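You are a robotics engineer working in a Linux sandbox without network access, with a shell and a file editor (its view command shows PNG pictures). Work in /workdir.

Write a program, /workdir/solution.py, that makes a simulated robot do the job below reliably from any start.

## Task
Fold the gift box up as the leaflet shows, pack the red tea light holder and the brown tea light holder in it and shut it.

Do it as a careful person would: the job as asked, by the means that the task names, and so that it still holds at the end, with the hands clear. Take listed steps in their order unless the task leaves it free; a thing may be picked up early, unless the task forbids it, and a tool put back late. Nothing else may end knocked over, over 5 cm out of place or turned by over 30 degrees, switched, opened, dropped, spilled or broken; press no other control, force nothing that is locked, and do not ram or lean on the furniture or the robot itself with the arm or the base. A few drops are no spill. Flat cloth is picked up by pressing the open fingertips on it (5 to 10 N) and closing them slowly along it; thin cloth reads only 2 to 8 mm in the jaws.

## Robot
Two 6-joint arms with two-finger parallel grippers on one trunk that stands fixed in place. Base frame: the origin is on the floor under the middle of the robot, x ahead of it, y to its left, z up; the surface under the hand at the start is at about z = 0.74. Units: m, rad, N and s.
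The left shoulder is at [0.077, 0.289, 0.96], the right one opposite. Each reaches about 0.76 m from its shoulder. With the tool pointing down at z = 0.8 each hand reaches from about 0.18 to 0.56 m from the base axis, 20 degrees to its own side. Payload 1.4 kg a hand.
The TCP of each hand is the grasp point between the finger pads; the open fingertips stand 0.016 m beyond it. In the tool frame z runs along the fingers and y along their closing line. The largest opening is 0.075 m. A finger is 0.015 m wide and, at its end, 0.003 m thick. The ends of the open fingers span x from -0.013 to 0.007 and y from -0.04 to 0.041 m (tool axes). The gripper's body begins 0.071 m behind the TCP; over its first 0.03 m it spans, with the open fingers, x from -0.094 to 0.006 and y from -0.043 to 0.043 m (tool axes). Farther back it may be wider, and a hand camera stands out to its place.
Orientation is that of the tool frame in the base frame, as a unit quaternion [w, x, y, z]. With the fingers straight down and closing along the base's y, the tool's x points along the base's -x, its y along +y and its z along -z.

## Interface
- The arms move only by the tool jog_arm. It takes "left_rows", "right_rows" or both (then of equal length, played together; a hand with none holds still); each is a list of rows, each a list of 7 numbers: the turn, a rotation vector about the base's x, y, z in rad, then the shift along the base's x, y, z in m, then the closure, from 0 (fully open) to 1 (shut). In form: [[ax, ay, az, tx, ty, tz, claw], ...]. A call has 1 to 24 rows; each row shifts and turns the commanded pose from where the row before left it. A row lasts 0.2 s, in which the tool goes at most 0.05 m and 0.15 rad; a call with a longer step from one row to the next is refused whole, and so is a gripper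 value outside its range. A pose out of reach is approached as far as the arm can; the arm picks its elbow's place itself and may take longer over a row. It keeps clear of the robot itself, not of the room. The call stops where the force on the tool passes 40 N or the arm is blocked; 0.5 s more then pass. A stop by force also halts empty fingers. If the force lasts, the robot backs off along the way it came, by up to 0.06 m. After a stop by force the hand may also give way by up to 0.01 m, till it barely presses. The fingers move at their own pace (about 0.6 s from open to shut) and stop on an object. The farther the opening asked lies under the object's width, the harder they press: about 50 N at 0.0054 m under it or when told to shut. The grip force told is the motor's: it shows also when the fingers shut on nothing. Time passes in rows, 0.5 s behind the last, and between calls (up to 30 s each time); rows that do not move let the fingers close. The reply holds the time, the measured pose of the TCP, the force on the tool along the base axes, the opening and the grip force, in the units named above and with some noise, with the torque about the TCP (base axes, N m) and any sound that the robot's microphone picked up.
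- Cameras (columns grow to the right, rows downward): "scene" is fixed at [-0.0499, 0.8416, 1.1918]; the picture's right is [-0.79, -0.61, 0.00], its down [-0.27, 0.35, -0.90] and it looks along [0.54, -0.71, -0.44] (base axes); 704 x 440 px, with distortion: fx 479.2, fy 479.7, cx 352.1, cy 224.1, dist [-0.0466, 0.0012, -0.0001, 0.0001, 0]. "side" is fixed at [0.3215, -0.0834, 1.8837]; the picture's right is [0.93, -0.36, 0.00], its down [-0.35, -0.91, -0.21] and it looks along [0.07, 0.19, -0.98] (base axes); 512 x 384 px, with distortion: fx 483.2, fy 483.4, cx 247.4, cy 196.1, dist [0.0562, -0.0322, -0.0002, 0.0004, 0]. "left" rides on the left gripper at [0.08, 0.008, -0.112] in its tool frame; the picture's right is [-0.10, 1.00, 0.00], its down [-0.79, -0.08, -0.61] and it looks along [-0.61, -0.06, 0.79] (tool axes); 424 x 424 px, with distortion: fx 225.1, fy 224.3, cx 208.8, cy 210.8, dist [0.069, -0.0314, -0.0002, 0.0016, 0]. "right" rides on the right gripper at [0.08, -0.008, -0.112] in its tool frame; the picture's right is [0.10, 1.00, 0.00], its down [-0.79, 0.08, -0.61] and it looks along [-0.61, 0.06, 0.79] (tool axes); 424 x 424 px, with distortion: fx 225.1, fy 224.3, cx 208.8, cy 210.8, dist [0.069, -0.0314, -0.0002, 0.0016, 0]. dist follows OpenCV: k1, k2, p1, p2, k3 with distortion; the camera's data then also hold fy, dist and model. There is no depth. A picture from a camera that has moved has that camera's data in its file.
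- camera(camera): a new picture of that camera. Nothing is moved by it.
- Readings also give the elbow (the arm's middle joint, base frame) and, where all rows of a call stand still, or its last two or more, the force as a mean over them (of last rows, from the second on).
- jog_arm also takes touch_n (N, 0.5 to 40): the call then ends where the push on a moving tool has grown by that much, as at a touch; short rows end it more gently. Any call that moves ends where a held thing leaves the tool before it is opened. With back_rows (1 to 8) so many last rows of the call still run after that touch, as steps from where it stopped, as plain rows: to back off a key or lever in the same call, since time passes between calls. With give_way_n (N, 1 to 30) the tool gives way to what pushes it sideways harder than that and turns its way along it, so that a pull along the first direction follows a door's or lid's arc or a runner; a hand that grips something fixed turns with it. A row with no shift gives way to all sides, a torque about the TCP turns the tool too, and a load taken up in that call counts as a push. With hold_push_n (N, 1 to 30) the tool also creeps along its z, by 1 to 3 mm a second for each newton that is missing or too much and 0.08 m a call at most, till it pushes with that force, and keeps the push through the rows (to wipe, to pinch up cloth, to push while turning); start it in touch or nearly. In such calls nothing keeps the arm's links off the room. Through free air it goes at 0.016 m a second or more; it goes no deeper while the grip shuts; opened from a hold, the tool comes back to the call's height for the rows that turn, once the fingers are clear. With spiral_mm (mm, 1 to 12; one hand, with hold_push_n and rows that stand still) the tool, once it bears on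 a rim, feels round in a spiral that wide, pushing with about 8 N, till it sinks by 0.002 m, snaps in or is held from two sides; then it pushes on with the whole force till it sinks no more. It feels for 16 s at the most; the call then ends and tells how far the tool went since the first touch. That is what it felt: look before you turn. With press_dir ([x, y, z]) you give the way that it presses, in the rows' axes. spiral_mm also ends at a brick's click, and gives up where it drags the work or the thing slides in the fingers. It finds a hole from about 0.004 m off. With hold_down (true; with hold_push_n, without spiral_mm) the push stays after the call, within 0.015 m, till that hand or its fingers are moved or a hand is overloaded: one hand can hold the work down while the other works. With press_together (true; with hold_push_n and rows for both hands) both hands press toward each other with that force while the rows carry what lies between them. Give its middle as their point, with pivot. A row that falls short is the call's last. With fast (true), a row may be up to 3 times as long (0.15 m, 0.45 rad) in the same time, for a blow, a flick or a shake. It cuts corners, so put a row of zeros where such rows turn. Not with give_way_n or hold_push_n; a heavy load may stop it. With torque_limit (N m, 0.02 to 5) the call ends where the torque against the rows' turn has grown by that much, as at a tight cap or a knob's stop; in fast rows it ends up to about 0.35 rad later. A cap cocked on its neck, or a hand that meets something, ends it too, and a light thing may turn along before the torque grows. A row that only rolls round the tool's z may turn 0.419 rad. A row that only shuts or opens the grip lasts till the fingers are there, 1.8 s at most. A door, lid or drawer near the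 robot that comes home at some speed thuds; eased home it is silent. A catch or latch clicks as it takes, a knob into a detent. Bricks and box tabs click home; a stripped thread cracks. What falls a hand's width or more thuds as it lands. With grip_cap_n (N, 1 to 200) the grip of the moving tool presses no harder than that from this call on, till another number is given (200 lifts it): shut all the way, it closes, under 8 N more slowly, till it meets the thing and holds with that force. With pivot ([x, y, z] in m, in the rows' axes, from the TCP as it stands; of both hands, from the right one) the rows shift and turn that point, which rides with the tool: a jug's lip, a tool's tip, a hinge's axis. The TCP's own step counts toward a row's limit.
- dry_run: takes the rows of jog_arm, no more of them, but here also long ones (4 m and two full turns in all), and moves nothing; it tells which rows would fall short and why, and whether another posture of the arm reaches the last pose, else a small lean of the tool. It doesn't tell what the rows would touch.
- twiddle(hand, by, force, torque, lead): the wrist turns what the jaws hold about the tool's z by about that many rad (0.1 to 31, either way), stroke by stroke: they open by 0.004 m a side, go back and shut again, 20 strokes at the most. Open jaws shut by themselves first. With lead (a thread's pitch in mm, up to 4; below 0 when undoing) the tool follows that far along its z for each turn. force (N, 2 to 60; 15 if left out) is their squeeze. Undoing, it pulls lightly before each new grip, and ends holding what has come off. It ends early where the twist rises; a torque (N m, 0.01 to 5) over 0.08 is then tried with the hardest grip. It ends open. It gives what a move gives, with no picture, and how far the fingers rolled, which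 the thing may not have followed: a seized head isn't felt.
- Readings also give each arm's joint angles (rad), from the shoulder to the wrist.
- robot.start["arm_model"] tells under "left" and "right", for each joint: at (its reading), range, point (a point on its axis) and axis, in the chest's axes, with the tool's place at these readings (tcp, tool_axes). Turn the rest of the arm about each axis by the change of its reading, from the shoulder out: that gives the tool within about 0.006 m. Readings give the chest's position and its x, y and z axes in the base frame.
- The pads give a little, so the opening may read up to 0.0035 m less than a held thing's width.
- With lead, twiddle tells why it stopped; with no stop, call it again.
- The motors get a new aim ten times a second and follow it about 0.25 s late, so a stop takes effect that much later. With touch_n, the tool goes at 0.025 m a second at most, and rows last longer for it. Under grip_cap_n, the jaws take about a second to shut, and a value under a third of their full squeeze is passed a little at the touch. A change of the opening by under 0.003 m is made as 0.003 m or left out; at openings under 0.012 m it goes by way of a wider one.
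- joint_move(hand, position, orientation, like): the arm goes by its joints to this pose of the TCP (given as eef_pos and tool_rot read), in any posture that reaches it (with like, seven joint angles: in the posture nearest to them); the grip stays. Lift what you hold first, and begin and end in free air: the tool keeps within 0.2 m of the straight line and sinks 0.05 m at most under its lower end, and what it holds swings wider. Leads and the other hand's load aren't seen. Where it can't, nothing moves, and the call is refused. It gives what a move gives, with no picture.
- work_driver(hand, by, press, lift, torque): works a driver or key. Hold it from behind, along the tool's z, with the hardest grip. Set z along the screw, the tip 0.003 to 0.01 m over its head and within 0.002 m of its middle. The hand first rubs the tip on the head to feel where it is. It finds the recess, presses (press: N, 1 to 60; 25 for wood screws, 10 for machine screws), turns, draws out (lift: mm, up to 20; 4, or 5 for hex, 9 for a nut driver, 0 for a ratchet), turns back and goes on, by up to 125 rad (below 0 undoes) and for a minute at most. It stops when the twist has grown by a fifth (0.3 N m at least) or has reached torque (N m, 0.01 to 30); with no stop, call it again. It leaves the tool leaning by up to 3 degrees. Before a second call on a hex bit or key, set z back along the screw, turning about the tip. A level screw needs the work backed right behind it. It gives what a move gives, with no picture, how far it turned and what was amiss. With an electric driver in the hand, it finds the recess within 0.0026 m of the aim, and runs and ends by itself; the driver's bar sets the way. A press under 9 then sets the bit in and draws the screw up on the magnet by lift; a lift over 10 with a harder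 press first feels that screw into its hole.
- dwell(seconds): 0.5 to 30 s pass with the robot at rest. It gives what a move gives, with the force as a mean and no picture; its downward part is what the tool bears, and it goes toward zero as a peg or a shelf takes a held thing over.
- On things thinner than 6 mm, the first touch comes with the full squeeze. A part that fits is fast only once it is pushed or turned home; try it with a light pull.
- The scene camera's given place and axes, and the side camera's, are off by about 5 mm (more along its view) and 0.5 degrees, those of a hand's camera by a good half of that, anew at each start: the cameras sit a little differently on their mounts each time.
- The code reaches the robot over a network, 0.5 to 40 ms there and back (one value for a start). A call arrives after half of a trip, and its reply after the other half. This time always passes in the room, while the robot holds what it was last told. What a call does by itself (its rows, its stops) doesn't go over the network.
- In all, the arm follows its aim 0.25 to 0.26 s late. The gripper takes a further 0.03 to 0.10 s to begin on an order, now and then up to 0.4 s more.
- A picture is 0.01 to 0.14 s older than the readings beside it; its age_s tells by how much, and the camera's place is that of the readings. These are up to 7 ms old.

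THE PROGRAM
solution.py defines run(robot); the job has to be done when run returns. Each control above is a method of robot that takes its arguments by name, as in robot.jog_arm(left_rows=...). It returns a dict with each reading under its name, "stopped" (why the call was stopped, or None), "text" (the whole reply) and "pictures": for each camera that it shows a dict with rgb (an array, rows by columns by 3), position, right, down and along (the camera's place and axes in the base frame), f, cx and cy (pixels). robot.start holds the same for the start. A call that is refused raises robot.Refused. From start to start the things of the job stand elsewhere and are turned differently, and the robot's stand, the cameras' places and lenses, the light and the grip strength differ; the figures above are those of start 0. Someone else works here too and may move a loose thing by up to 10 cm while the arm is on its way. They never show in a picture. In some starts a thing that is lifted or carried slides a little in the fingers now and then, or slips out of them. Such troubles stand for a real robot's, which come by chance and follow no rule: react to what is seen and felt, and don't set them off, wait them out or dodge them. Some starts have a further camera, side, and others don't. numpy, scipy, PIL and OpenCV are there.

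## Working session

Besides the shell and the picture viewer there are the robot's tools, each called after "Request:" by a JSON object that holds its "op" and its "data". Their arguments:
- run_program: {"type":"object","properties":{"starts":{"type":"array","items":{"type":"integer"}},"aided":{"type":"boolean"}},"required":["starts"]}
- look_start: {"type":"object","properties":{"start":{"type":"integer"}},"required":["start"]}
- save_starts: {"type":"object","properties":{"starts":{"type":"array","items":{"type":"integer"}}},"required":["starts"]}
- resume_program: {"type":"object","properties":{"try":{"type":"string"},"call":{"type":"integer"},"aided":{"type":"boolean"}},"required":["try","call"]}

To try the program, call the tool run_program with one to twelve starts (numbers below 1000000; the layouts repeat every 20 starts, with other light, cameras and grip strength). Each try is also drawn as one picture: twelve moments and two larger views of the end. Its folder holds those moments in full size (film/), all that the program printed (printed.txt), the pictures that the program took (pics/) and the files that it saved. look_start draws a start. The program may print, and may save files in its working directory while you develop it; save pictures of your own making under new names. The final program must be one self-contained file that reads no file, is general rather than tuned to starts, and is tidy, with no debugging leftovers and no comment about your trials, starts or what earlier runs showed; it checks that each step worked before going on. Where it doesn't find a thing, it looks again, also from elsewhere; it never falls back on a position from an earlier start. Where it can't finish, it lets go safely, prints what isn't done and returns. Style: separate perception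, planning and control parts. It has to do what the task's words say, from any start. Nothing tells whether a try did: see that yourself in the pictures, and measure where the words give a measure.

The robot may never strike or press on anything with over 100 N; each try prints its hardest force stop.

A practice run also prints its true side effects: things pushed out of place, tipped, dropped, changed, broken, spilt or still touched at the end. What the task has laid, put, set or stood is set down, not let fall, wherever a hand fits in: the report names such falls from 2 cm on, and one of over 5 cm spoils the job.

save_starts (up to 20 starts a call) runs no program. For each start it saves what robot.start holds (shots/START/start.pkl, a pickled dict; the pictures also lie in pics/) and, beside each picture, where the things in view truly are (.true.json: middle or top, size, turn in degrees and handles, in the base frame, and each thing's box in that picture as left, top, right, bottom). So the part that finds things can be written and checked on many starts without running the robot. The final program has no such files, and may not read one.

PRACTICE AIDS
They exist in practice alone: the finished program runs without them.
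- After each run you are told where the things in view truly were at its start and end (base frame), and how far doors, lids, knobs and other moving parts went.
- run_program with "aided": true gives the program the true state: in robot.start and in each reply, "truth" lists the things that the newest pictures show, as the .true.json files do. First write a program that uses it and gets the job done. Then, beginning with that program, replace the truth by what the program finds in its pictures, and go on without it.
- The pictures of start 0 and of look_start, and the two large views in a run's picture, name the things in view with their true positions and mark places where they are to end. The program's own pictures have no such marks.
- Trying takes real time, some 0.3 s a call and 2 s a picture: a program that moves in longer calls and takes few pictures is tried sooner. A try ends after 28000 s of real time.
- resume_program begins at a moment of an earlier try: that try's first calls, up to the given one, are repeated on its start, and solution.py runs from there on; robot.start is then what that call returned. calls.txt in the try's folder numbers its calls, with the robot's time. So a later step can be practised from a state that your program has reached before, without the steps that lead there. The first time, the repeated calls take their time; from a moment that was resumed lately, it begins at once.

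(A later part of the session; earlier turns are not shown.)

```bash
cd /workdir; ls; wc -l src/*.py
```

```text
dev
final_a.py
final_b.py
pics
runs
shots
solution.py
src
src_050
src_067
src_068
src_069
src_087
src_099
src_102
src_103
start0
tools
view
   220 src/10_geometry.py
   124 src/20_box.py
   545 src/30_tracker.py
   113 src/40_scene.py
   770 src/50_planning.py
   243 src/60_control.py
   738 src/70_job.py
  2753 total
```

```bash
cd /workdir; cat src/70_job.py
```

```text
# ======================================================================================
# The job
# ======================================================================================

def rest_angle(reached, held):
    """Where a crease comes to rest after having been bent to an angle and held there for a while."""
    return reached - (10 + 0.4 * reached) * (0.76 + 0.26 * np.exp(-held / 15))


# Angles, each with its spread, at which panels stand when the box is in a certain state.
FRONT_CREASED = {"front wall": (13, 3), "wall top": (65, 3), "inner wall": (6, 3)}
FRONT_LOCKED = {"front wall": (89, 1.5), "wall top": (88, 1.5), "inner wall": (91, 1.5), "near side": (89, 2),
                "far side": (89, 2), "near front ear": (88, 3), "far front ear": (88, 3)}
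FRONT_SPRUNG = {"front wall": (52, 5), "wall top": (54, 3), "inner wall": (55, 8)}
BACK_RAISED = {"back wall": (43, 3), "lid": (6, 3)}
LID_BENT = {"back wall": (0, 1.5), "lid": (33, 4)}
LID_SHUT = {"back wall": (88, 2), "lid": (91, 3), "flap": (89, 2)}
LID_AJAR = {"back wall": (87, 2), "lid": (79, 3), "flap": (89, 4)}
LID_SPRUNG = {"back wall": (42, 7), "lid": (42, 12), "flap": (63, 8)}


class Job:
    """The steps of the job, each repeated until the cameras bear it out."""

    def __init__(self, robot):
        self.body = Body(robot)
        self.tracker, self.planner, self.room = self.body.tracker, self.body.planner, self.body.planner.room
        self.holders = {}
        self.eyes = []
        self.guesses = [{}]
        self.rolled = self.lowered = False

    # ---- keeping track ---------------------------------------------------------------

    def survey(self):
        """Find the blank, the holders and all else on the table, and learn the arms' reading errors."""
        body, tracker, views = self.body, self.tracker, []
        for side, way in (("right", -1), ("left", 1)):
            for x, y in ((250, 60), (480, 60), (480, 340), (250, 420), (380, 540)):
                with suppress(Halted):
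                    views.append(body.view_of((x, way * y, TABLE), [side]))
        for view in views:
            body.place_view(view)
        if not tracker.discover(views):
            raise Unfinished("the blank was not found")
        for view in views:
            body.place_view(view)
        seen = [holder for view in views for holder in find_holders(view, np.array([400, -50, TABLE]), 400)]
        for holder in sorted(seen, key=lambda holder: holder.clarity):
            self.holders[holder.colour] = holder
        self.room.survey(views, tracker.panel_poses(), list(self.holders.values()))
        note("survey", *map(len, body.mount_shifts.values()), self.room.front, *[holder.foot for holder in self.holders.values()])

    def glance(self, side):
        """Bring the estimate up to date from a hand's camera; tells whether the box was recognised."""
        return self.tracker.observe(self.body.view(side))

    def look(self, side):
        """As glance, but halts unless the box is seen about where it was."""
        before, view = self.tracker.box, self.body.view(side)
        if not self.tracker.observe(view) and overlap(view, self.tracker.panel_poses()) < 0.92:
            raise Halted("the box was not recognised")
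        if np.linalg.norm(self.tracker.box[:3, 3] - before[:3, 3]) > 20:
            raise Halted("the box has moved")

    def find_box(self):
        """Search for the box from above, from one place after another, and see which guess at its state holds."""
        tracker = self.tracker
        tracker.loosen(40, 12, [name for name in BLANK.names[1:] if tracker.angle(name) > 5], 3)
        for shift in ((0, 0, 0), (60, -60, 0), (-60, 60, 0), (60, 90, 0), (-60, -90, 0)):
            with suppress(Halted):
                view = self.body.view_of(tracker.box[:3, 3] + shift, distances=(380, 430, 330))
                if tracker.observe_either(view, self.guesses, search=130):
                    self.guesses, self.eyes = [{}], []
                    return
            tracker.loosen(0, 0, BLANK.names[1:], 4)
        raise Unfinished("the box was lost from sight")

    def inspect(self, *names):
        """Look at some panels from a place that suits them."""
        body = self.body
        plan = inspection_plan(self.planner, names, body.lenses, {side: body.pose(side) for side in SIDES}, self.eyes)
        if plan.side is None:
            raise Halted("no place to look from")
        body.park(other(plan.side))
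        body.travel(plan.side, plan.work.aims[0])
        self.eyes.append(place(plan.work.aims[0].pose, CAMERA))
        if not self.glance(plan.side):
            self.find_box()

    def review(self, *names):
        """Look at panels that have just been moved, from other places too if their angles stay in doubt."""
        self.eyes = []
        for _ in range(3):
            self.inspect(*names)
            if self.tracker.doubt(names[0]) < 3:
                break

    def measure(self, name):
        """Look at a panel from further places until the views together leave no doubt about its angle."""
        for _ in range(3):
            if name in self.tracker.unsure:
                self.inspect(name)
        return self.tracker.angle(name)

    def persist(self, done, attempt, tries):
        """Repeat an attempt until it is done, starting afresh after any hitch."""
        self.planner.missed = {side: [] for side in SIDES}
        for left in range(tries, -1, -1):
            try:
                if done():
                    return
                if left:
                    attempt()
            except Halted as hitch:
                note("HITCH", hitch)
                for side in SIDES:
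                    self.body.let_go(side)
                self.find_box()
        raise Unfinished(f"{tries} attempts have failed")

    def check_grip(self, side):
        if not 1.2 < self.body.opening(side) < 14:
            raise Halted("the jaws missed the card")

    # ---- making room -----------------------------------------------------------------

    def site(self, name):
        return BLANK.crease_frame(self.tracker.panel_poses(), name)

    def slide(self, motion, plan):
        """Take the box by a wall and slide it over the table."""
        body, tracker, side, pinch = self.body, self.tracker, plan.side, plan.work.choice
        goal = motion @ tracker.box
        note("slide", side, pinch, goal[:2, 3], np.degrees(np.arctan2(goal[1, 0], goal[0, 0])), plan.merit)
        body.park(other(side))
        body.travel(side, plan.work.aims[0])
        self.look(side)
        body.settle(side, pinch.aim(tracker, 34).raised(35))
        body.settle(side, pinch.aim(tracker, 34), 8)
        held, motion = pinch.aim(tracker, 0), goal @ inverse(tracker.box)
        free = pinch.aim(tracker, 34).moved(motion)
        body.move(side, [held] * 6, grip=30)
        self.check_grip(side)
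        aims = [held.raised(2).moved(part) for part in part_way(tracker.box, motion, np.linspace(0, 1, 9))]
        tracker.expect_box(goal, 6, 4)
        body.move(side, aims, 14)
        body.glide(side, [free, free, free, free.raised(60)], 12)
        self.review("floor")

    def clear_way(self, ways, to_beat):
        """Carry holders aside if a step would then have more room; tells whether one was in the way."""
        planner, cleared = self.planner, False
        self.room.furnish([])
        roomy = planner.choose(*ways()).merit > max(to_beat, 0.5)
        move = (np.eye(4),) if roomy else relocation(planner, *ways(), to_beat)
        for holder in self.loose_holders() if move else ():
            if distances_from_box(self.tracker, [holder.foot], move[0])[0] < 50:
                self.room.furnish(self.others(holder.colour))
                spots = [(foot, max(110 - apart, 0) / 200 + np.linalg.norm(foot - holder.foot) / 1500)
                         for foot, apart in table_spots(planner, move[0])]
                plan = carry_plan(planner, holder.foot, sorted(spots, key=lambda spot: spot[1])[:40])
                if plan.side:
                    self.carry_holder(holder.colour, plan)
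                    self.find_holder(holder.colour)
                    cleared = True
        self.room.furnish(self.loose_holders())
        return cleared

    def arrange(self, ways, ample=0.5):
        """Plan a step, after making more room for it if need be: by sliding the box, or by moving holders."""
        plan = self.planner.choose(*ways())
        for _ in range(4):
            if plan.merit >= ample:
                break
            move = relocation(self.planner, *ways(), max(plan.merit + 0.15, -1))
            best = move[1].merit if move else plan.merit
            if best >= ample or not self.clear_way(ways, max(best + 0.2, -1)):
                if not move:
                    break
                self.slide(*move)
            plan = self.planner.choose(*ways())
        if plan.side is None:
            raise Unfinished("the arms have no room")
        note("plan", plan.side, plan.merit, plan.work.choice, plan.help and (plan.help.choice or place(inverse(self.tracker.box) @ plan.help.aims[1].pose, Z * TIP_Z)))
        return plan

    def pin(self, side, option):
        """Press the blank onto the table with one hand's shut fingers."""
        body, before = self.body, self.tracker.box
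        body.travel(side, option.aims[0])
        self.look(side)
        aim = option.aims[1].moved(self.tracker.box @ inverse(before))
        body.settle(side, aim.raised(10))
        body.move(side, [replace(aim, force=-3 * Z)], 5)
        body.move(side, [aim], 9)

    def take_up(self, plan):
        """Pin the blank down with the helping hand and bring the working one into place."""
        self.pin(other(plan.side), plan.help)
        self.body.travel(plan.side, plan.work.aims[0], make_way=False)
        self.look(plan.side)

    def unpin(self, side):
        self.body.glide(side, [self.body.here(side).raised(25)], 12)

    # ---- folding with one hand -------------------------------------------------------

    def bend(self, name):
        return self.tracker.angle(name) + self.tracker.angle("inner wall") * (name == "wall top")

    def stroke(self, side, name, stroke, goal, hold):
        """Swing a panel towards an angle with one hand and let it go again; tells how far it went, if it did."""
        body, tracker, site, start = self.body, self.tracker, self.site(name), self.bend(name)
        inset, roll, angle, held = stroke.inset(start), stroke.first_roll(start), start, 0
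        steep, press = start > stroke.STEEP, stroke.press
        touch = stroke.aim(site, inset, roll, OPEN, 3)
        try:
            body.glide(side, [stroke.aim(site, inset - 10, roll, OPEN).raised(h) for h in (60, 15)])
            body.settle(side, touch.raised(10))
            body.move(side, [touch], 5)
            body.move(side, [stroke.aim(site, inset, roll, OPEN, press)], 9)
            body.move(side, [stroke.aim(site, inset, roll, stroke.gap(inset, roll, start), press, 2,
                                        0 if steep else 6)], grip=16 if steep else stroke.grip)
            inset = -place(inverse(site) @ body.pose(side), fingertip(-stroke.flip, body.opening(side)))[0]
            note("grip", inset, body.opening(side))
            aims = []
            for roll, angle in stroke.course(inset, start, goal):
                aims.append(stroke.aim(site, inset, roll, stroke.gap(inset, roll, angle), press,
                                       *((3, 1) if steep else (4, 6))))
            body.move(side, aims, 12, slips=2)
            note("top", angle, aims[-1].opening)
            held = hold if angle > goal - 1 or name == "wall top" else 12
            body.wait(held)
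            body.move(side, [stroke.aim(site, inset, roll * 0.7, min(body.opening(side) + 25, OPEN), 12),
                             stroke.aim(site, inset, 0, OPEN, 8)], 12)
            body.glide(side, [stroke.aim(site, inset, 0, OPEN).raised(45)], 15)
            halted = False
        except Halted:
            body.let_go(side)
            halted = True
        tracker.expect_angle(name, max(rest_angle(angle, held), start) - start + tracker.angle(name), 10)
        ears_shoved = angle > 110 and "side" in name
        tracker.loosen(4 + 8 * halted, 1.5 + 2 * halted, moving_with(name)[1:], 14 if ears_shoved else 1.5)
        self.review(name)
        return None if halted else angle

    def fold_up(self, name, low, goal, hold=25, step=7):
        """Crease a panel, by bending it towards a goal, until it rests at `low` degrees or more."""
        body, plan, setbacks, press = self.body, Plan(), [], 20

        def attempt():
            nonlocal goal, low, plan, press
            if plan.merit < 0.5 or not self.planner.still_fits(plan, name):
                plan = self.arrange(lambda: (stroke_options(self.planner, name, setbacks, press), None))
            body.park(other(plan.side))
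            body.travel(plan.side, plan.work.choice.key_aims(self.site(name))[0])
            self.look(plan.side)
            start = self.bend(name)
            bending = (goal, hold) if start > 48 or goal < 60 else (min(goal, 125), 3)
            reached = self.stroke(plan.side, name, plan.work.choice, *bending)
            if reached and reached > goal - 1:
                goal += np.clip((low + 2 - self.bend(name)) / 0.7, 0, step)
                low -= 0.7 * (start > low - 6)
            elif self.bend(name) < start + (0.5 if reached else 5):
                setbacks.append(plan.work.choice)
                plan, press = Plan(), 20 if reached else max(press - 2, 16)

        def done():
            if self.bend(name) >= low - 4:
                self.measure(name)
            return self.bend(name) >= low

        self.persist(done, attempt, 28)

    def press_top(self):
        """Press the wall top flat for a while, so that it comes to rest lower."""
        body, spots = self.body, [(x, -140, abs(x) / 500) for x in (-40, 0, 40)]
        plan = self.arrange(lambda: (pin_options(self.planner, spots, 23, touched=moving_with("wall top")), None))
        body.park(other(plan.side))
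        self.pin(plan.side, plan.work)
        note("flat")
        body.wait(25)
        self.unpin(plan.side)
        self.tracker.loosen(1, 0.5, ["wall top"], 8)
        self.review("wall top")

    def open_gap(self):
        """Bend the wall top enough for a finger to get under the inner wall, yet so that the ears pass over it."""
        self.fold_up("wall top", 9.5, 41, 20, 2)
        with suppress(Unfinished):
            self.persist(lambda: self.bend("wall top") < 18, self.press_top, 1)

    # ---- folding with both hands -----------------------------------------------------

    def twist(self, side, twist, hold):
        body, tracker = self.body, self.tracker
        site, start = twist.site(tracker, twist.name), tracker.angle(twist.name)
        rest = rest_angle(twist.limit, hold)
        body.settle(side, twist.aim(site, start, 34).raised(25))
< truncated lines 303-427 >
...       self.take_up(plan)
        tracker.loosen(0, 0, ["near front ear", "far front ear", "near side", "far side"], 3)
        if ready:
            self.rolled, self.guesses = True, [FRONT_LOCKED, FRONT_SPRUNG]
            self.roll_over(plan.side, plan.work.choice)
            self.unpin(other(plan.side))
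        else:
            self.crease_top(plan.side, plan.work.choice)
        self.find_box()

    def front_stands(self):
        return self.bend("wall top") > 165 and self.tracker.angle("front wall") > 80

    def front_locked(self):
        return self.body.clicks and self.front_stands()

    def elevation(self):
        return self.tracker.angle("back wall") + self.tracker.angle("lid")

    def back_raised(self):
        return self.tracker.angle("back wall") > 25 and self.elevation() > 38

    def lift_lid(self, side, swing):
        body, tracker, start, rest = self.body, self.tracker, self.elevation(), 14
        body.settle(side, swing.lifting(tracker, start, 26).backed(32))
        body.settle(side, swing.lifting(tracker, start, 26), 8)
        body.move(side, [swing.lifting(tracker, start, 0)] * 6, grip=30)
        self.check_grip(side)
        up, down = ([swing.lifting(tracker, a, 0) for a in np.linspace(*ends)]
                    for ends in ((start, swing.LIFT, 8), (swing.LIFT, rest, 5)))
        free = swing.lifting(tracker, rest, 45)
        tracker.expect_angle("back wall", rest, 5)
        tracker.expect_angle("lid", 0, 3)
        body.move(side, up, 12)
        body.wait(4)
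        note("lifted")
        body.move(side, down, 12)
        body.glide(side, [free, free, free, Aim(free.backed(50).pose, OPEN)], 12)
        self.look(side)

    def push_lid_up(self, side, swing):
        body, tracker = self.body, self.tracker
        aims = swing.pushing(self.site("back wall"), self.elevation())
        body.glide(side, [aims[0].raised(75)])
        body.settle(side, aims[0], 12)
        self.guesses = [BACK_RAISED, LID_BENT, {}]
        tracker.loosen(2, 1, ["back wall"], 15)
        body.move(side, aims[1:], 10)
        note("pushed")
        body.wait(12)
        back = rotate(tracker.box[:3, :3], Y)
        body.glide(side, [aims[-1].moved(frame(origin=back * 175 - Z * 15)),
                          aims[-1].moved(frame(origin=back * 200 + Z * 50))], 14)

    def raise_back(self):
        tracker, planner = self.tracker, self.planner
        for name in ("near back ear", "far back ear"):
            self.fold_ear(name)
        spots = [(x, y, abs(y + 20) / 300) for x in (-35, 0, 35) for y in (-35, -22, -10)]
        plan = self.arrange(lambda: (swing_options(planner), planner.rate_card_room(
            pin_options(planner, spots, 20, (0, 11, 22, 34)), poses=posed(tracker, back_wall=90, lid=14))), 0.3)
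        self.take_up(plan)
        if self.elevation() < 9:
            self.lift_lid(plan.side, plan.work.choice)
        if self.elevation() >= 9:
            self.push_lid_up(plan.side, plan.work.choice)
        self.unpin(other(plan.side))
        self.find_box()

    # ---- packing ---------------------------------------------------------------------

    def in_box(self, holder):
        x, y, _ = place(inverse(self.tracker.box), holder.foot)
        return abs(x) < 60 and abs(y) < 55

    def spot_holder(self, colour, view, reach):
        """Bring a holder's place up to date from a view; tells whether it is seen there."""
        near = self.holders[colour].foot if colour in self.holders else np.array([400, -100, TABLE])
        seen = [holder for holder in find_holders(view, near, reach) if holder.colour == colour]
        if seen:
            self.holders[colour] = min(seen, key=lambda holder: np.linalg.norm(holder.foot - near))
        return bool(seen)

    def find_holder(self, colour):
        """Look for a holder where it last was, then all over the table."""
        last = [self.holders[colour].foot] if colour in self.holders else []
        for target in last + [self.tracker.box[:3, 3]] + list(product((270, 500), (-150, -350, 100, 350), [TABLE])):
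            with suppress(Halted):
                if self.spot_holder(colour, self.body.view_of(target, distances=(330, 380, 430)), 400):
                    return
        raise Unfinished(f"the {colour} tea light holder was not found")

    def others(self, colour):
        return [holder for holder in self.holders.values() if holder.colour != colour]

    def loose_holders(self):
        return [holder for holder in self.holders.values() if not self.in_box(holder)]

    def carry_holder(self, colour, plan):
        """Pick a holder up and set it down as planned."""
        body, side, pick, put = self.body, plan.side, plan.work.choice, plan.help.choice
        note("carry", side, plan.merit, pick, put)
        body.park(other(side))
        box = self.tracker.box
        if self.in_box(Holder(colour, put.foot, 0)):
            body.travel(side, put.above(OPEN))
            self.look(side)
            put.foot = place(self.tracker.box @ inverse(box), put.foot)
        body.travel(side, pick.above(OPEN))
        for height, leeway in ((pick.HOVER, 30), (35, 10)):
            body.settle(side, pick.above(OPEN, height))
            if not self.spot_holder(colour, body.view(side), 110) and height == pick.HOVER:
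                return
            note("holder", self.holders[colour].foot - pick.foot)
            if np.linalg.norm(self.holders[colour].foot - pick.foot) > leeway:
                return body.glide(side, [pick.above(OPEN)])
            pick.foot = self.holders[colour].foot
        body.settle(side, pick.above(OPEN, 25))
        body.move(side, [pick.aim(OPEN, 3)], 6)
        note("down")
        body.move(side, [pick.aim(40, 1)] * 6, grip=30)
        note("gripped")
        if not 2 * HOLDER_RADIUS - 6 < body.opening(side) < 2 * HOLDER_RADIUS + 3:
            return body.let_go(side)
        body.glide(side, [pick.above(40)], 15)
        body.travel(side, put.above(40), make_way=False)
        body.settle(side, put.above(40, 60))
        body.settle(side, put.above(40, 12), 12)
        body.move(side, [put.aim(40, 4)], 5)
        note("set")
        self.holders[colour].foot = put.foot
        body.glide(side, [put.aim(put.LOOSE, 2)] * 3 + [put.above(put.LOOSE)], 12)

    def packing_plan(self, colour):
        """How to take a holder into the box, or else to a place from which that is easier."""
        planner, foot = self.planner, self.holders[colour].foot
        inside = box_spots(self.tracker, self.others(colour))
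        plan = carry_plan(planner, foot, inside)
        if plan.merit >= 0.3:
            return plan
        onward = [(spot, 1 - carry_plan(planner, spot, inside[::3]).merit) for spot, _ in table_spots(planner)[:40:4]]
        relay = carry_plan(planner, foot, [spot for spot in onward if spot[1] < 1])
        return relay if relay.merit > plan.merit + 0.1 else plan

    def pack(self, colour):
        def attempt():
            for slack, enough in ((0, -0.3), (5, -0.3), (10, -np.inf)):
                self.room.furnish(self.others(colour), slack)
                plan = self.packing_plan(colour)
                if plan.merit > enough:
                    return self.carry_holder(colour, plan)
            raise Unfinished(f"the {colour} tea light holder is out of reach")

        def done():
            self.find_holder(colour)
            self.room.furnish(self.loose_holders())
            return self.in_box(self.holders[colour])

        self.persist(done, attempt, 7)

    # ---- shutting --------------------------------------------------------------------

    def gape(self):
        return 180 - self.elevation()

    def lower_lid(self, plan, level):
        """Swing the lid down until it gapes by no more than `level`.

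        A lid whose crease has been worked is pushed low down at first, or the back wall would stay behind.
        """
        body, tracker = self.body, self.tracker
        rear, front, straddle, tuck = plan.side, other(plan.side), plan.work.choice, plan.help.choice
        body.park(rear)
        body.travel(front, plan.help.aims[0])
        self.look(front)
        site = self.site("back wall")
        body.settle(front, tuck.stop(site, 0, 10), 10)
        body.move(front, [tuck.stop(site)])
        body.travel(rear, straddle.behind(site, tracker), make_way=False)
        self.look(rear)
        site, first = self.site("back wall"), 22 if tracker.angle("lid") > 27 else straddle.LEVER
        tracker.expect_angle("back wall", 60, 10)
        tracker.expect_angle("lid", 50, 15)
        for gape, lever in [*product((110, 90, 75, 60, 45, 35), [first]), (28, straddle.LEVER)]:
            body.move_together({front: [tuck.stop(site, 2)], rear: [straddle.on_lid(site, gape, 3, lever=lever)]}, 10)
            both("gape", gape)
            if body.lag(rear) > 35:
                raise Halted("the lid does not come down")
        body.wait(8)
        backing = straddle.on_lid(site, level, 2, 0.0)
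        body.move(rear, [replace(backing, opening=backing.opening - 6)] * 3)
        both("backed")
        body.glide(front, [body.here(front).backed(25), tuck.on_flap(site, 25, 60, 0, 22)], 12)
        tracker.expect_angle("back wall", 88, 2)
        tracker.expect_angle("lid", 91 - level, 5)
        tracker.loosen(4, 1.5, ["flap"], 2)
        self.glance(front)

    def trim_gape(self, plan):
        """Raise or lower the hand on the lid until the flap stands just above the front wall."""
        body, tracker, rear = self.body, self.tracker, plan.side
        for _ in range(3):
            if abs(self.gape() - Tuck.GAPE) < 2.5:
                return
            lift = np.clip(Tuck.GAPE - self.gape(), -10, 10)
            body.move(rear, [body.holding[rear].moved(frame(origin=Z * lift))] * 2)
            both("trimmed", lift)
            tracker.expect_angle("lid", tracker.angle("lid") - lift, 3)
            tracker.loosen(1, 0.3, ["back wall"], 1)
            self.glance(other(rear))
        if abs(self.gape() - Tuck.GAPE) > 7:
            raise Halted("the lid does not follow the hand")

    def tuck_flap(self, plan):
        """Push the flap in over the front wall, then draw the finger back slowly so that the lid sinks after it."""
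        body, tracker, rear, front, tuck = self.body, self.tracker, plan.side, other(plan.side), plan.help.choice
        site, gape = self.site("back wall"), self.gape()
        hold, level = replace(body.here(rear), point=plan.work.aims[-1].point), max(gape - 1, 16)
        body.settle(front, tuck.on_flap(site, level + 1, 60, 0, 6), 8)
        for angle in (70, 85, 100, 112, 112):
            body.servo({rear: hold, front: tuck.on_flap(site, level, angle)}, 6)
            both("push", gape, angle)
        for share, back_off in [*product((0.3, 0.6, 0.9), [0]), *product([1], (0, 0, 2.5, 5, 7.5, 10))]:
            body.servo({rear: hold.raised(-share * (gape - 6)),
                        front: tuck.on_flap(site, level - share * (level - 16), 112 - 5 * share, 0, back_off)}, 11)
            both("down", share, back_off)
        body.glide(front, [body.here(front).backed(12), tuck.on_flap(site, 25, 60, 0, 22)], 8)
        tracker.expect_angle("lid", 83, 5)
        tracker.expect_angle("flap", 90, 3)
        tracker.loosen(4, 1.5, ["back wall"], 2)
        self.glance(front)

    def press_lid(self, plan):
        body, rear, front, tuck = self.body, plan.side, other(plan.side), plan.help.choice
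        site = self.site("back wall")
        body.glide(front, [tuck.on_lid(site, 55), tuck.on_lid(site, 30)], 12)
        for height in (15, 5, 1, 1):
            body.servo({front: tuck.on_lid(site, height)}, 10)
            both("press", height)
        free = Aim(body.pose(rear), OPEN)
        body.glide(rear, [free, free, free.raised(70)])
        body.wait(15)
        both("held")
        body.glide(front, [body.here(front).raised(50)], 12)

    def shut(self):
        plan = self.arrange(lambda: (straddle_options(self.planner), tuck_options(self.planner)))
        self.lowered, self.guesses = True, [{}, BACK_RAISED, LID_SPRUNG, LID_AJAR]
        if self.gape() < 19:
            self.lower_lid(plan, self.gape())
        else:
            self.lower_lid(plan, Tuck.GAPE)
            self.trim_gape(plan)
        for _ in range(3):
            self.tuck_flap(plan)
            if self.gape() < 10:
                break
        self.press_lid(plan)

    def lid_shut(self):
        """Look whether the lid lies flat on the box; while a holder shows from above, it certainly does not."""
        if not self.lowered:
            return False
        for side in SIDES:
            self.body.park(side)
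        middle = self.tracker.box[:3, 3]
        covered = not find_holders(self.body.view_of(middle, distances=(330, 380, 430)), middle, 90)
        self.guesses = [BACK_RAISED, LID_SPRUNG] + [LID_SHUT, LID_AJAR] * covered
        self.find_box()
        self.tracker.loosen(0, 0, ["lid"], 5)
        self.measure("lid")
        return covered and self.gape() < 6

    def steps(self):
        """The whole job: for each step what it achieves, and the action."""
        planner, persist = self.planner, self.persist
        yield "find the blank", self.survey
        for name in sorted(("near side", "far side"), key=lambda n: -planner.choose(stroke_options(planner, n)).merit):
            yield f"fold the {name} up", partial(self.fold_up, name, 84, 148, 60)
        yield "lift the inner wall's edge off the table", self.open_gap
        for name in ("near front ear", "far front ear", "near back ear", "far back ear"):
            yield f"fold the {name} in", partial(self.fold_ear, name)
        yield "fold the front wall up and lock it", partial(persist, self.front_locked, self.make_front, 7)
        for name in ("far wing", "near wing"):
            yield f"fold the {name} in", partial(self.fold_up, name, 91, 157)
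        yield "fold the flap in", partial(self.fold_up, "flap", 58, 114, 5)
        yield "raise the back wall", partial(persist, self.back_raised, self.raise_back, 4)
        for colour in ("red", "brown"):
            yield f"pack the {colour} tea light holder", partial(self.pack, colour)
        yield "shut the lid", partial(persist, self.lid_shut, self.shut, 6)

    def withdraw(self):
        """Take both hands clear of everything."""
        for side in SIDES:
            self.body.let_go(side)
            with suppress(Halted):
                self.body.park(side)


def run(robot):
    job = Job(robot)
    steps = job.steps()
    for what, action in steps:
        try:
            action()
        except Exception as reason:     # whatever has gone wrong, the hands still have to let go
            print(f"Could not {what}: {reason}.")
            print("Also not done:", ", ".join(what for what, _ in steps) or "nothing")
            break
    else:
        print("The box is folded, packed and shut.")
    job.withdraw()
```

```bash
cd /workdir; cat dev/res.py; cat dev/harness.py; cat solution.py; cat tools/d; ls runs | tail -8
```

```text
import sys,glob;sys.path.insert(0,'/workdir/dev')
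from harness import *
def resume(robot,first,last,runs='069_*'):
    """picks the checkpoint whose clock matches"""
    t=robot.start['clock']
    for f in glob.glob(f'/workdir/runs/{runs}/out.txt'):
        for l in open(f):
            w=l.split()
            if '=== MARK' in l and abs(float(w[5])-t)<1.01:
                ck=f.split('/')[3]+f'/ck{w[0]}.pkl'
                j=pickle.load(open('/workdir/runs/'+ck,'rb'))[0]
                if np.allclose(j.body.reply['left_eef_pos'],robot.start['left_eef_pos'],atol=.003): return drive(robot,ck,first,last) if first else begin(robot,ck)
    raise ValueError('no checkpoint')
"""dev wrapper: logs calls, truth, overlays; checkpoints for resume"""
import pickle,time,traceback,os,sys
from viz import *
import lib
np.set_printoptions(precision=1,suppress=True,linewidth=200)
class Rec:
    def __init__(s,robot,n=0):
        s.robot=robot;s.start=robot.start;s.Refused=robot.Refused;s.n=n;s.truth={};s.box=None;s.extra=[];s.things={};s.seen(robot.start)
    def seen(s,r):
        s.fresh=tangles(r.get('truth'));s.truth.update(s.fresh)
        for t in r.get('truth') or []:
            if t['name']=='gift box': s.box=(round(t['centre'][0]*1000),round(t['centre'][1]*1000),round(t['centre'][2]*1000)-741,t['yaw'],t['tilt'])
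        for t in r.get('truth') or []:
            if 'leaflet' in t['name'] or t['name'].startswith('mill') or t['name'] in ('maple band','top cross'):
                c=np.r_[np.array(t['centre'][:2])*1000,t['yaw']];o=s.things.setdefault(t['name'],(c,s.n))
                if abs(c-o[0]).max()>1.5:
                    p(s.n,'MOVED',t['name'],c-o[0],'since',o[1]);s.things[t['name']]=(c,s.n)
                else: s.things[t['name']]=(o[0],s.n)
        std={'stopped','text','clock','truth','pictures','chest position','chest axes','taken','arm_model'}
        s.extra+=[(s.n,k,v) for k,v in r.items() if k not in std and not k.startswith(('left_','right_')) and 'joints allow' not in k and 'head pan' not in k]
    def __getattr__(s,name):
        f=getattr(s.robot,name)
        def g(**k):
            s.n+=1;r=f(**k);s.seen(r);return r
        return g
class H:
    job=None;rec=None;out=None;last='left';looks=[];verbose=False;cheat=False
def p(*a): print(*a,file=H.out,flush=True)
def fmt(a): return f'{a:.1f}' if isinstance(a,(float,np.floating)) else str(a.round(1)) if isinstance(a,np.ndarray) else str(a)
def status():
    b=H.job.body;s=H.last;T=b.tracker;pt=getattr(H,'pt',fingertip(0,0.))
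    M=inverse(T.box)@b.pose(s);F=T.box[:3,:3].T@b.force(s,pt);ex=H.rec.extra;H.rec.extra=[]
    return f"{s[0]} {fmt(place(M,pt))} F{F.round().astype(int)} f{np.linalg.norm(b.reply[s+'_wrist_force']):.0f} w{b.opening(s):.0f} g{b.reply[s+'_grasp_force']:.0f} | "+' '.join(f'{SH[k]}{v:.0f}'+'?'*(k not in H.rec.fresh) for k,v in H.rec.truth.items() if abs(v)>1.5 and (H.watch is None or SH[k] in H.watch))+(f' {ex}'[:150] if ex and 'stops so far' not in str(ex) and 'stopped' not in str(ex) else '')
H.watch=None
def note(*w): p(H.rec.n,*map(fmt,w),'|',status())
lib.note=note
_move=Body.move_together
def move(self,paths,*a,**k):
    H.last=list(paths)[-1];H.pt=paths[H.last][-1].point;H.pts={**getattr(H,'pts',{}),**{s:v[-1].point for s,v in paths.items()}}
    self.__dict__.setdefault('clicks',0)
    try:
        for s,aims in paths.items():
            arm=self.arms[s];q=np.r_[[self.reading(s)+self.tracker.state[Tracker.OFFSETS[s]]],self.planner.joints(s,aims)[0]]
            q=np.concatenate([np.linspace(a_,b_,4) for a_,b_ in zip(q,q[1:])])
            sp=arm.spheres(q,np.full(len(q),aims[-1].opening));c=self.planner.room.clearance(sp)-SPHERE_RADII;c[sp[...,2]<TABLE+60]=99
            if c.min()<6:
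                i,j=np.unravel_index(c.argmin(),c.shape);p(H.rec.n,'NEAR',s,round(c.min()),f'{i}/{len(q)} sphere',j,sp[i,j].round(),[f.name for f in traceback.extract_stack()[-6:-1] if f.name not in('move','glide')][-2:])
    except Exception as e: p('monitor',e)
    try:_move(self,paths,*a,**k)
    except Halted as e: note('HALT',e);raise
    if H.verbose: note('.')
Body.move_together=move
_obs=Tracker.observe
def observe(self,view,search=0.):
    side,reading=view.side,view.reading
    before=(self.state.copy(),self.covariance.copy(),dict(self.correction));h0=inverse(self.box)@self.hand_pose(side,reading);vague=list(self.unsure)
    if H.cheat:
        for n,v in H.rec.fresh.items(): self.expect_angle(n,v,.5)
        if H.rec.box and np.hypot(*(self.state[:2]-H.rec.box[:2]))>28: search=max(search,50)
    ok=_obs(self,view,search);h1=inverse(self.box)@self.hand_pose(side,reading);H.last=side
    cv2.imwrite(f'look{H.rec.n:03d}.jpg',overlay(view,self.panel_poses()))
    tr=H.rec.truth
    H.looks.append((H.rec.n,side,view.data,np.packbits(view.usable),reading,view.mount,before,dict(tr),H.rec.box,search,np.median(H.job.body.table_colours[side],0),set(H.rec.fresh)))
    e=np.r_[self.state[:2],np.degrees(self.state[2])]-np.array(H.rec.box or (0,)*5)[[0,1,3]]
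    p(H.rec.n,'  look',side[0],f'q{self.quality:.2f}/{overlap(view,self.panel_poses()):.2f} j{(h1[:3,3]-h0[:3,3]).round().astype(int)}',' '.join(f'{SH[n]}={self.angle(n):.0f}{"~"*(n in self.unsure)}({tr.get(n,np.nan):.0f}{"?"*(n not in H.rec.fresh)})' for n in BLANK.names[1:] if n in vague or n in self.unsure or (n in H.rec.fresh and abs(self.angle(n)-tr[n])>4)),'err',e.round().astype(int))
    return ok
Tracker.observe=observe
def mark(tag):
    b=H.job.body;r=b.robot;b.robot=None;rep=b.reply;b.reply={k:v for k,v in rep.items() if k!='pictures'}
    b.tracker.recent=[];pickle.dump((H.job,H.rec.n,H.rec.truth),open(f'ck{H.rec.n}.pkl','wb'));b.robot=r;b.reply=rep
    p(H.rec.n,'=== MARK',tag,'t',round(rep['clock']),' '.join(f'{SH[k]}{v:.0f}' for k,v in H.rec.truth.items() if abs(v)>1.5),H.rec.box)
def begin(robot,ck=None):
    H.out=open('out.txt','w');H.rec=Rec(robot)
    if ck:
        H.job,H.rec.n,tr=pickle.load(open('/workdir/runs/'+ck,'rb'));H.job.body.robot=H.rec;H.job.body.__dict__.setdefault('holding',{});H.job.body.tracker.__dict__.setdefault('unsure',{});H.job.body.tracker.recent=[];H.job.__dict__.setdefault('guesses',[{}]);H.job.__dict__.setdefault('rolled',False);H.job.__dict__.setdefault('lowered',False);H.job.planner.__dict__.setdefault('missed',{'left':[],'right':[]});H.rec.truth={**tr,**H.rec.truth}
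    else: H.job=Job(H.rec)
    return H.job
def guarded(f):
    def run(robot):
        t=time.time()
        try: f(robot)
        except BaseException: p(traceback.format_exc()[-1500:])
        import resource;p('wall',round(time.time()-t),'MB',resource.getrusage(resource.RUSAGE_SELF).ru_maxrss//1000,'clock',H.job.body.reply['clock'],'n',H.rec.n)
        pickle.dump(H.looks,open('looks.pkl','wb'))
    return run
def snap(cam='scene'): 
    r=H.rec.camera(camera=cam);cv2.imwrite(f'snap{H.rec.n:03d}.jpg',r['pictures'][cam]['rgb'][...,::-1])
def both(*w):
    b=H.job.body;T=b.tracker;x,y,_,yaw,tilt=H.rec.box;B=frame(spin(Z,yaw),(x,y,741.5));o=[]
    for s in SIDES:
        pt=H.pts.get(s,fingertip(0,0.));o.append(f"{s[0]}{place(inverse(B)@b.pose(s),pt).round().astype(int)} F{(B[:3,:3].T@b.force(s,pt)).round().astype(int)} w{b.opening(s):.0f}")
    p(H.rec.n,*map(fmt,w),*o,' '.join(f'{SH[k]}{v:.0f}'+'?'*(k not in H.rec.fresh) for k,v in H.rec.truth.items() if SH[k] in 'B D LW RW P'.split()),H.rec.box)
lib.both=both
TAGS='survey S1 S2 T E1 E2 E3 E4 R W1 W2 P B H1 H2 D'.split()+['x']*9
def drive(robot,ck=None,first=None,last=None):
    j=ck if isinstance(ck,Job) else begin(robot,ck);on=first is None
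    try:
        for tag,(_,step) in zip(TAGS,j.steps()):
            on=on or tag==first
            if not on: continue
            step();mark(tag)
            if tag==last: break
    except (Unfinished,Halted) as e: p('UNFINISHED',e);mark('fail')
    snap()
    return j
import sys;sys.path.insert(0,'/workdir/dev')
from res import *
@guarded
def run(robot):
    resume(robot,'D','D','102_*')
#!/bin/bash
# d RUN : shut log
sed -E 's/np.float64//g; s/\[ +/[/g; s/ +/ /g; s/ (LW|RW)[0-9]+\??//g; s/, 0\)$/)/' /workdir/runs/$1/out.txt | grep -vE "NEAR" | cut -c1-${W:-150}
103_start135
103_start136
103_start137
103_start138
103_start139
104_start137
105_start137
106_start124
```

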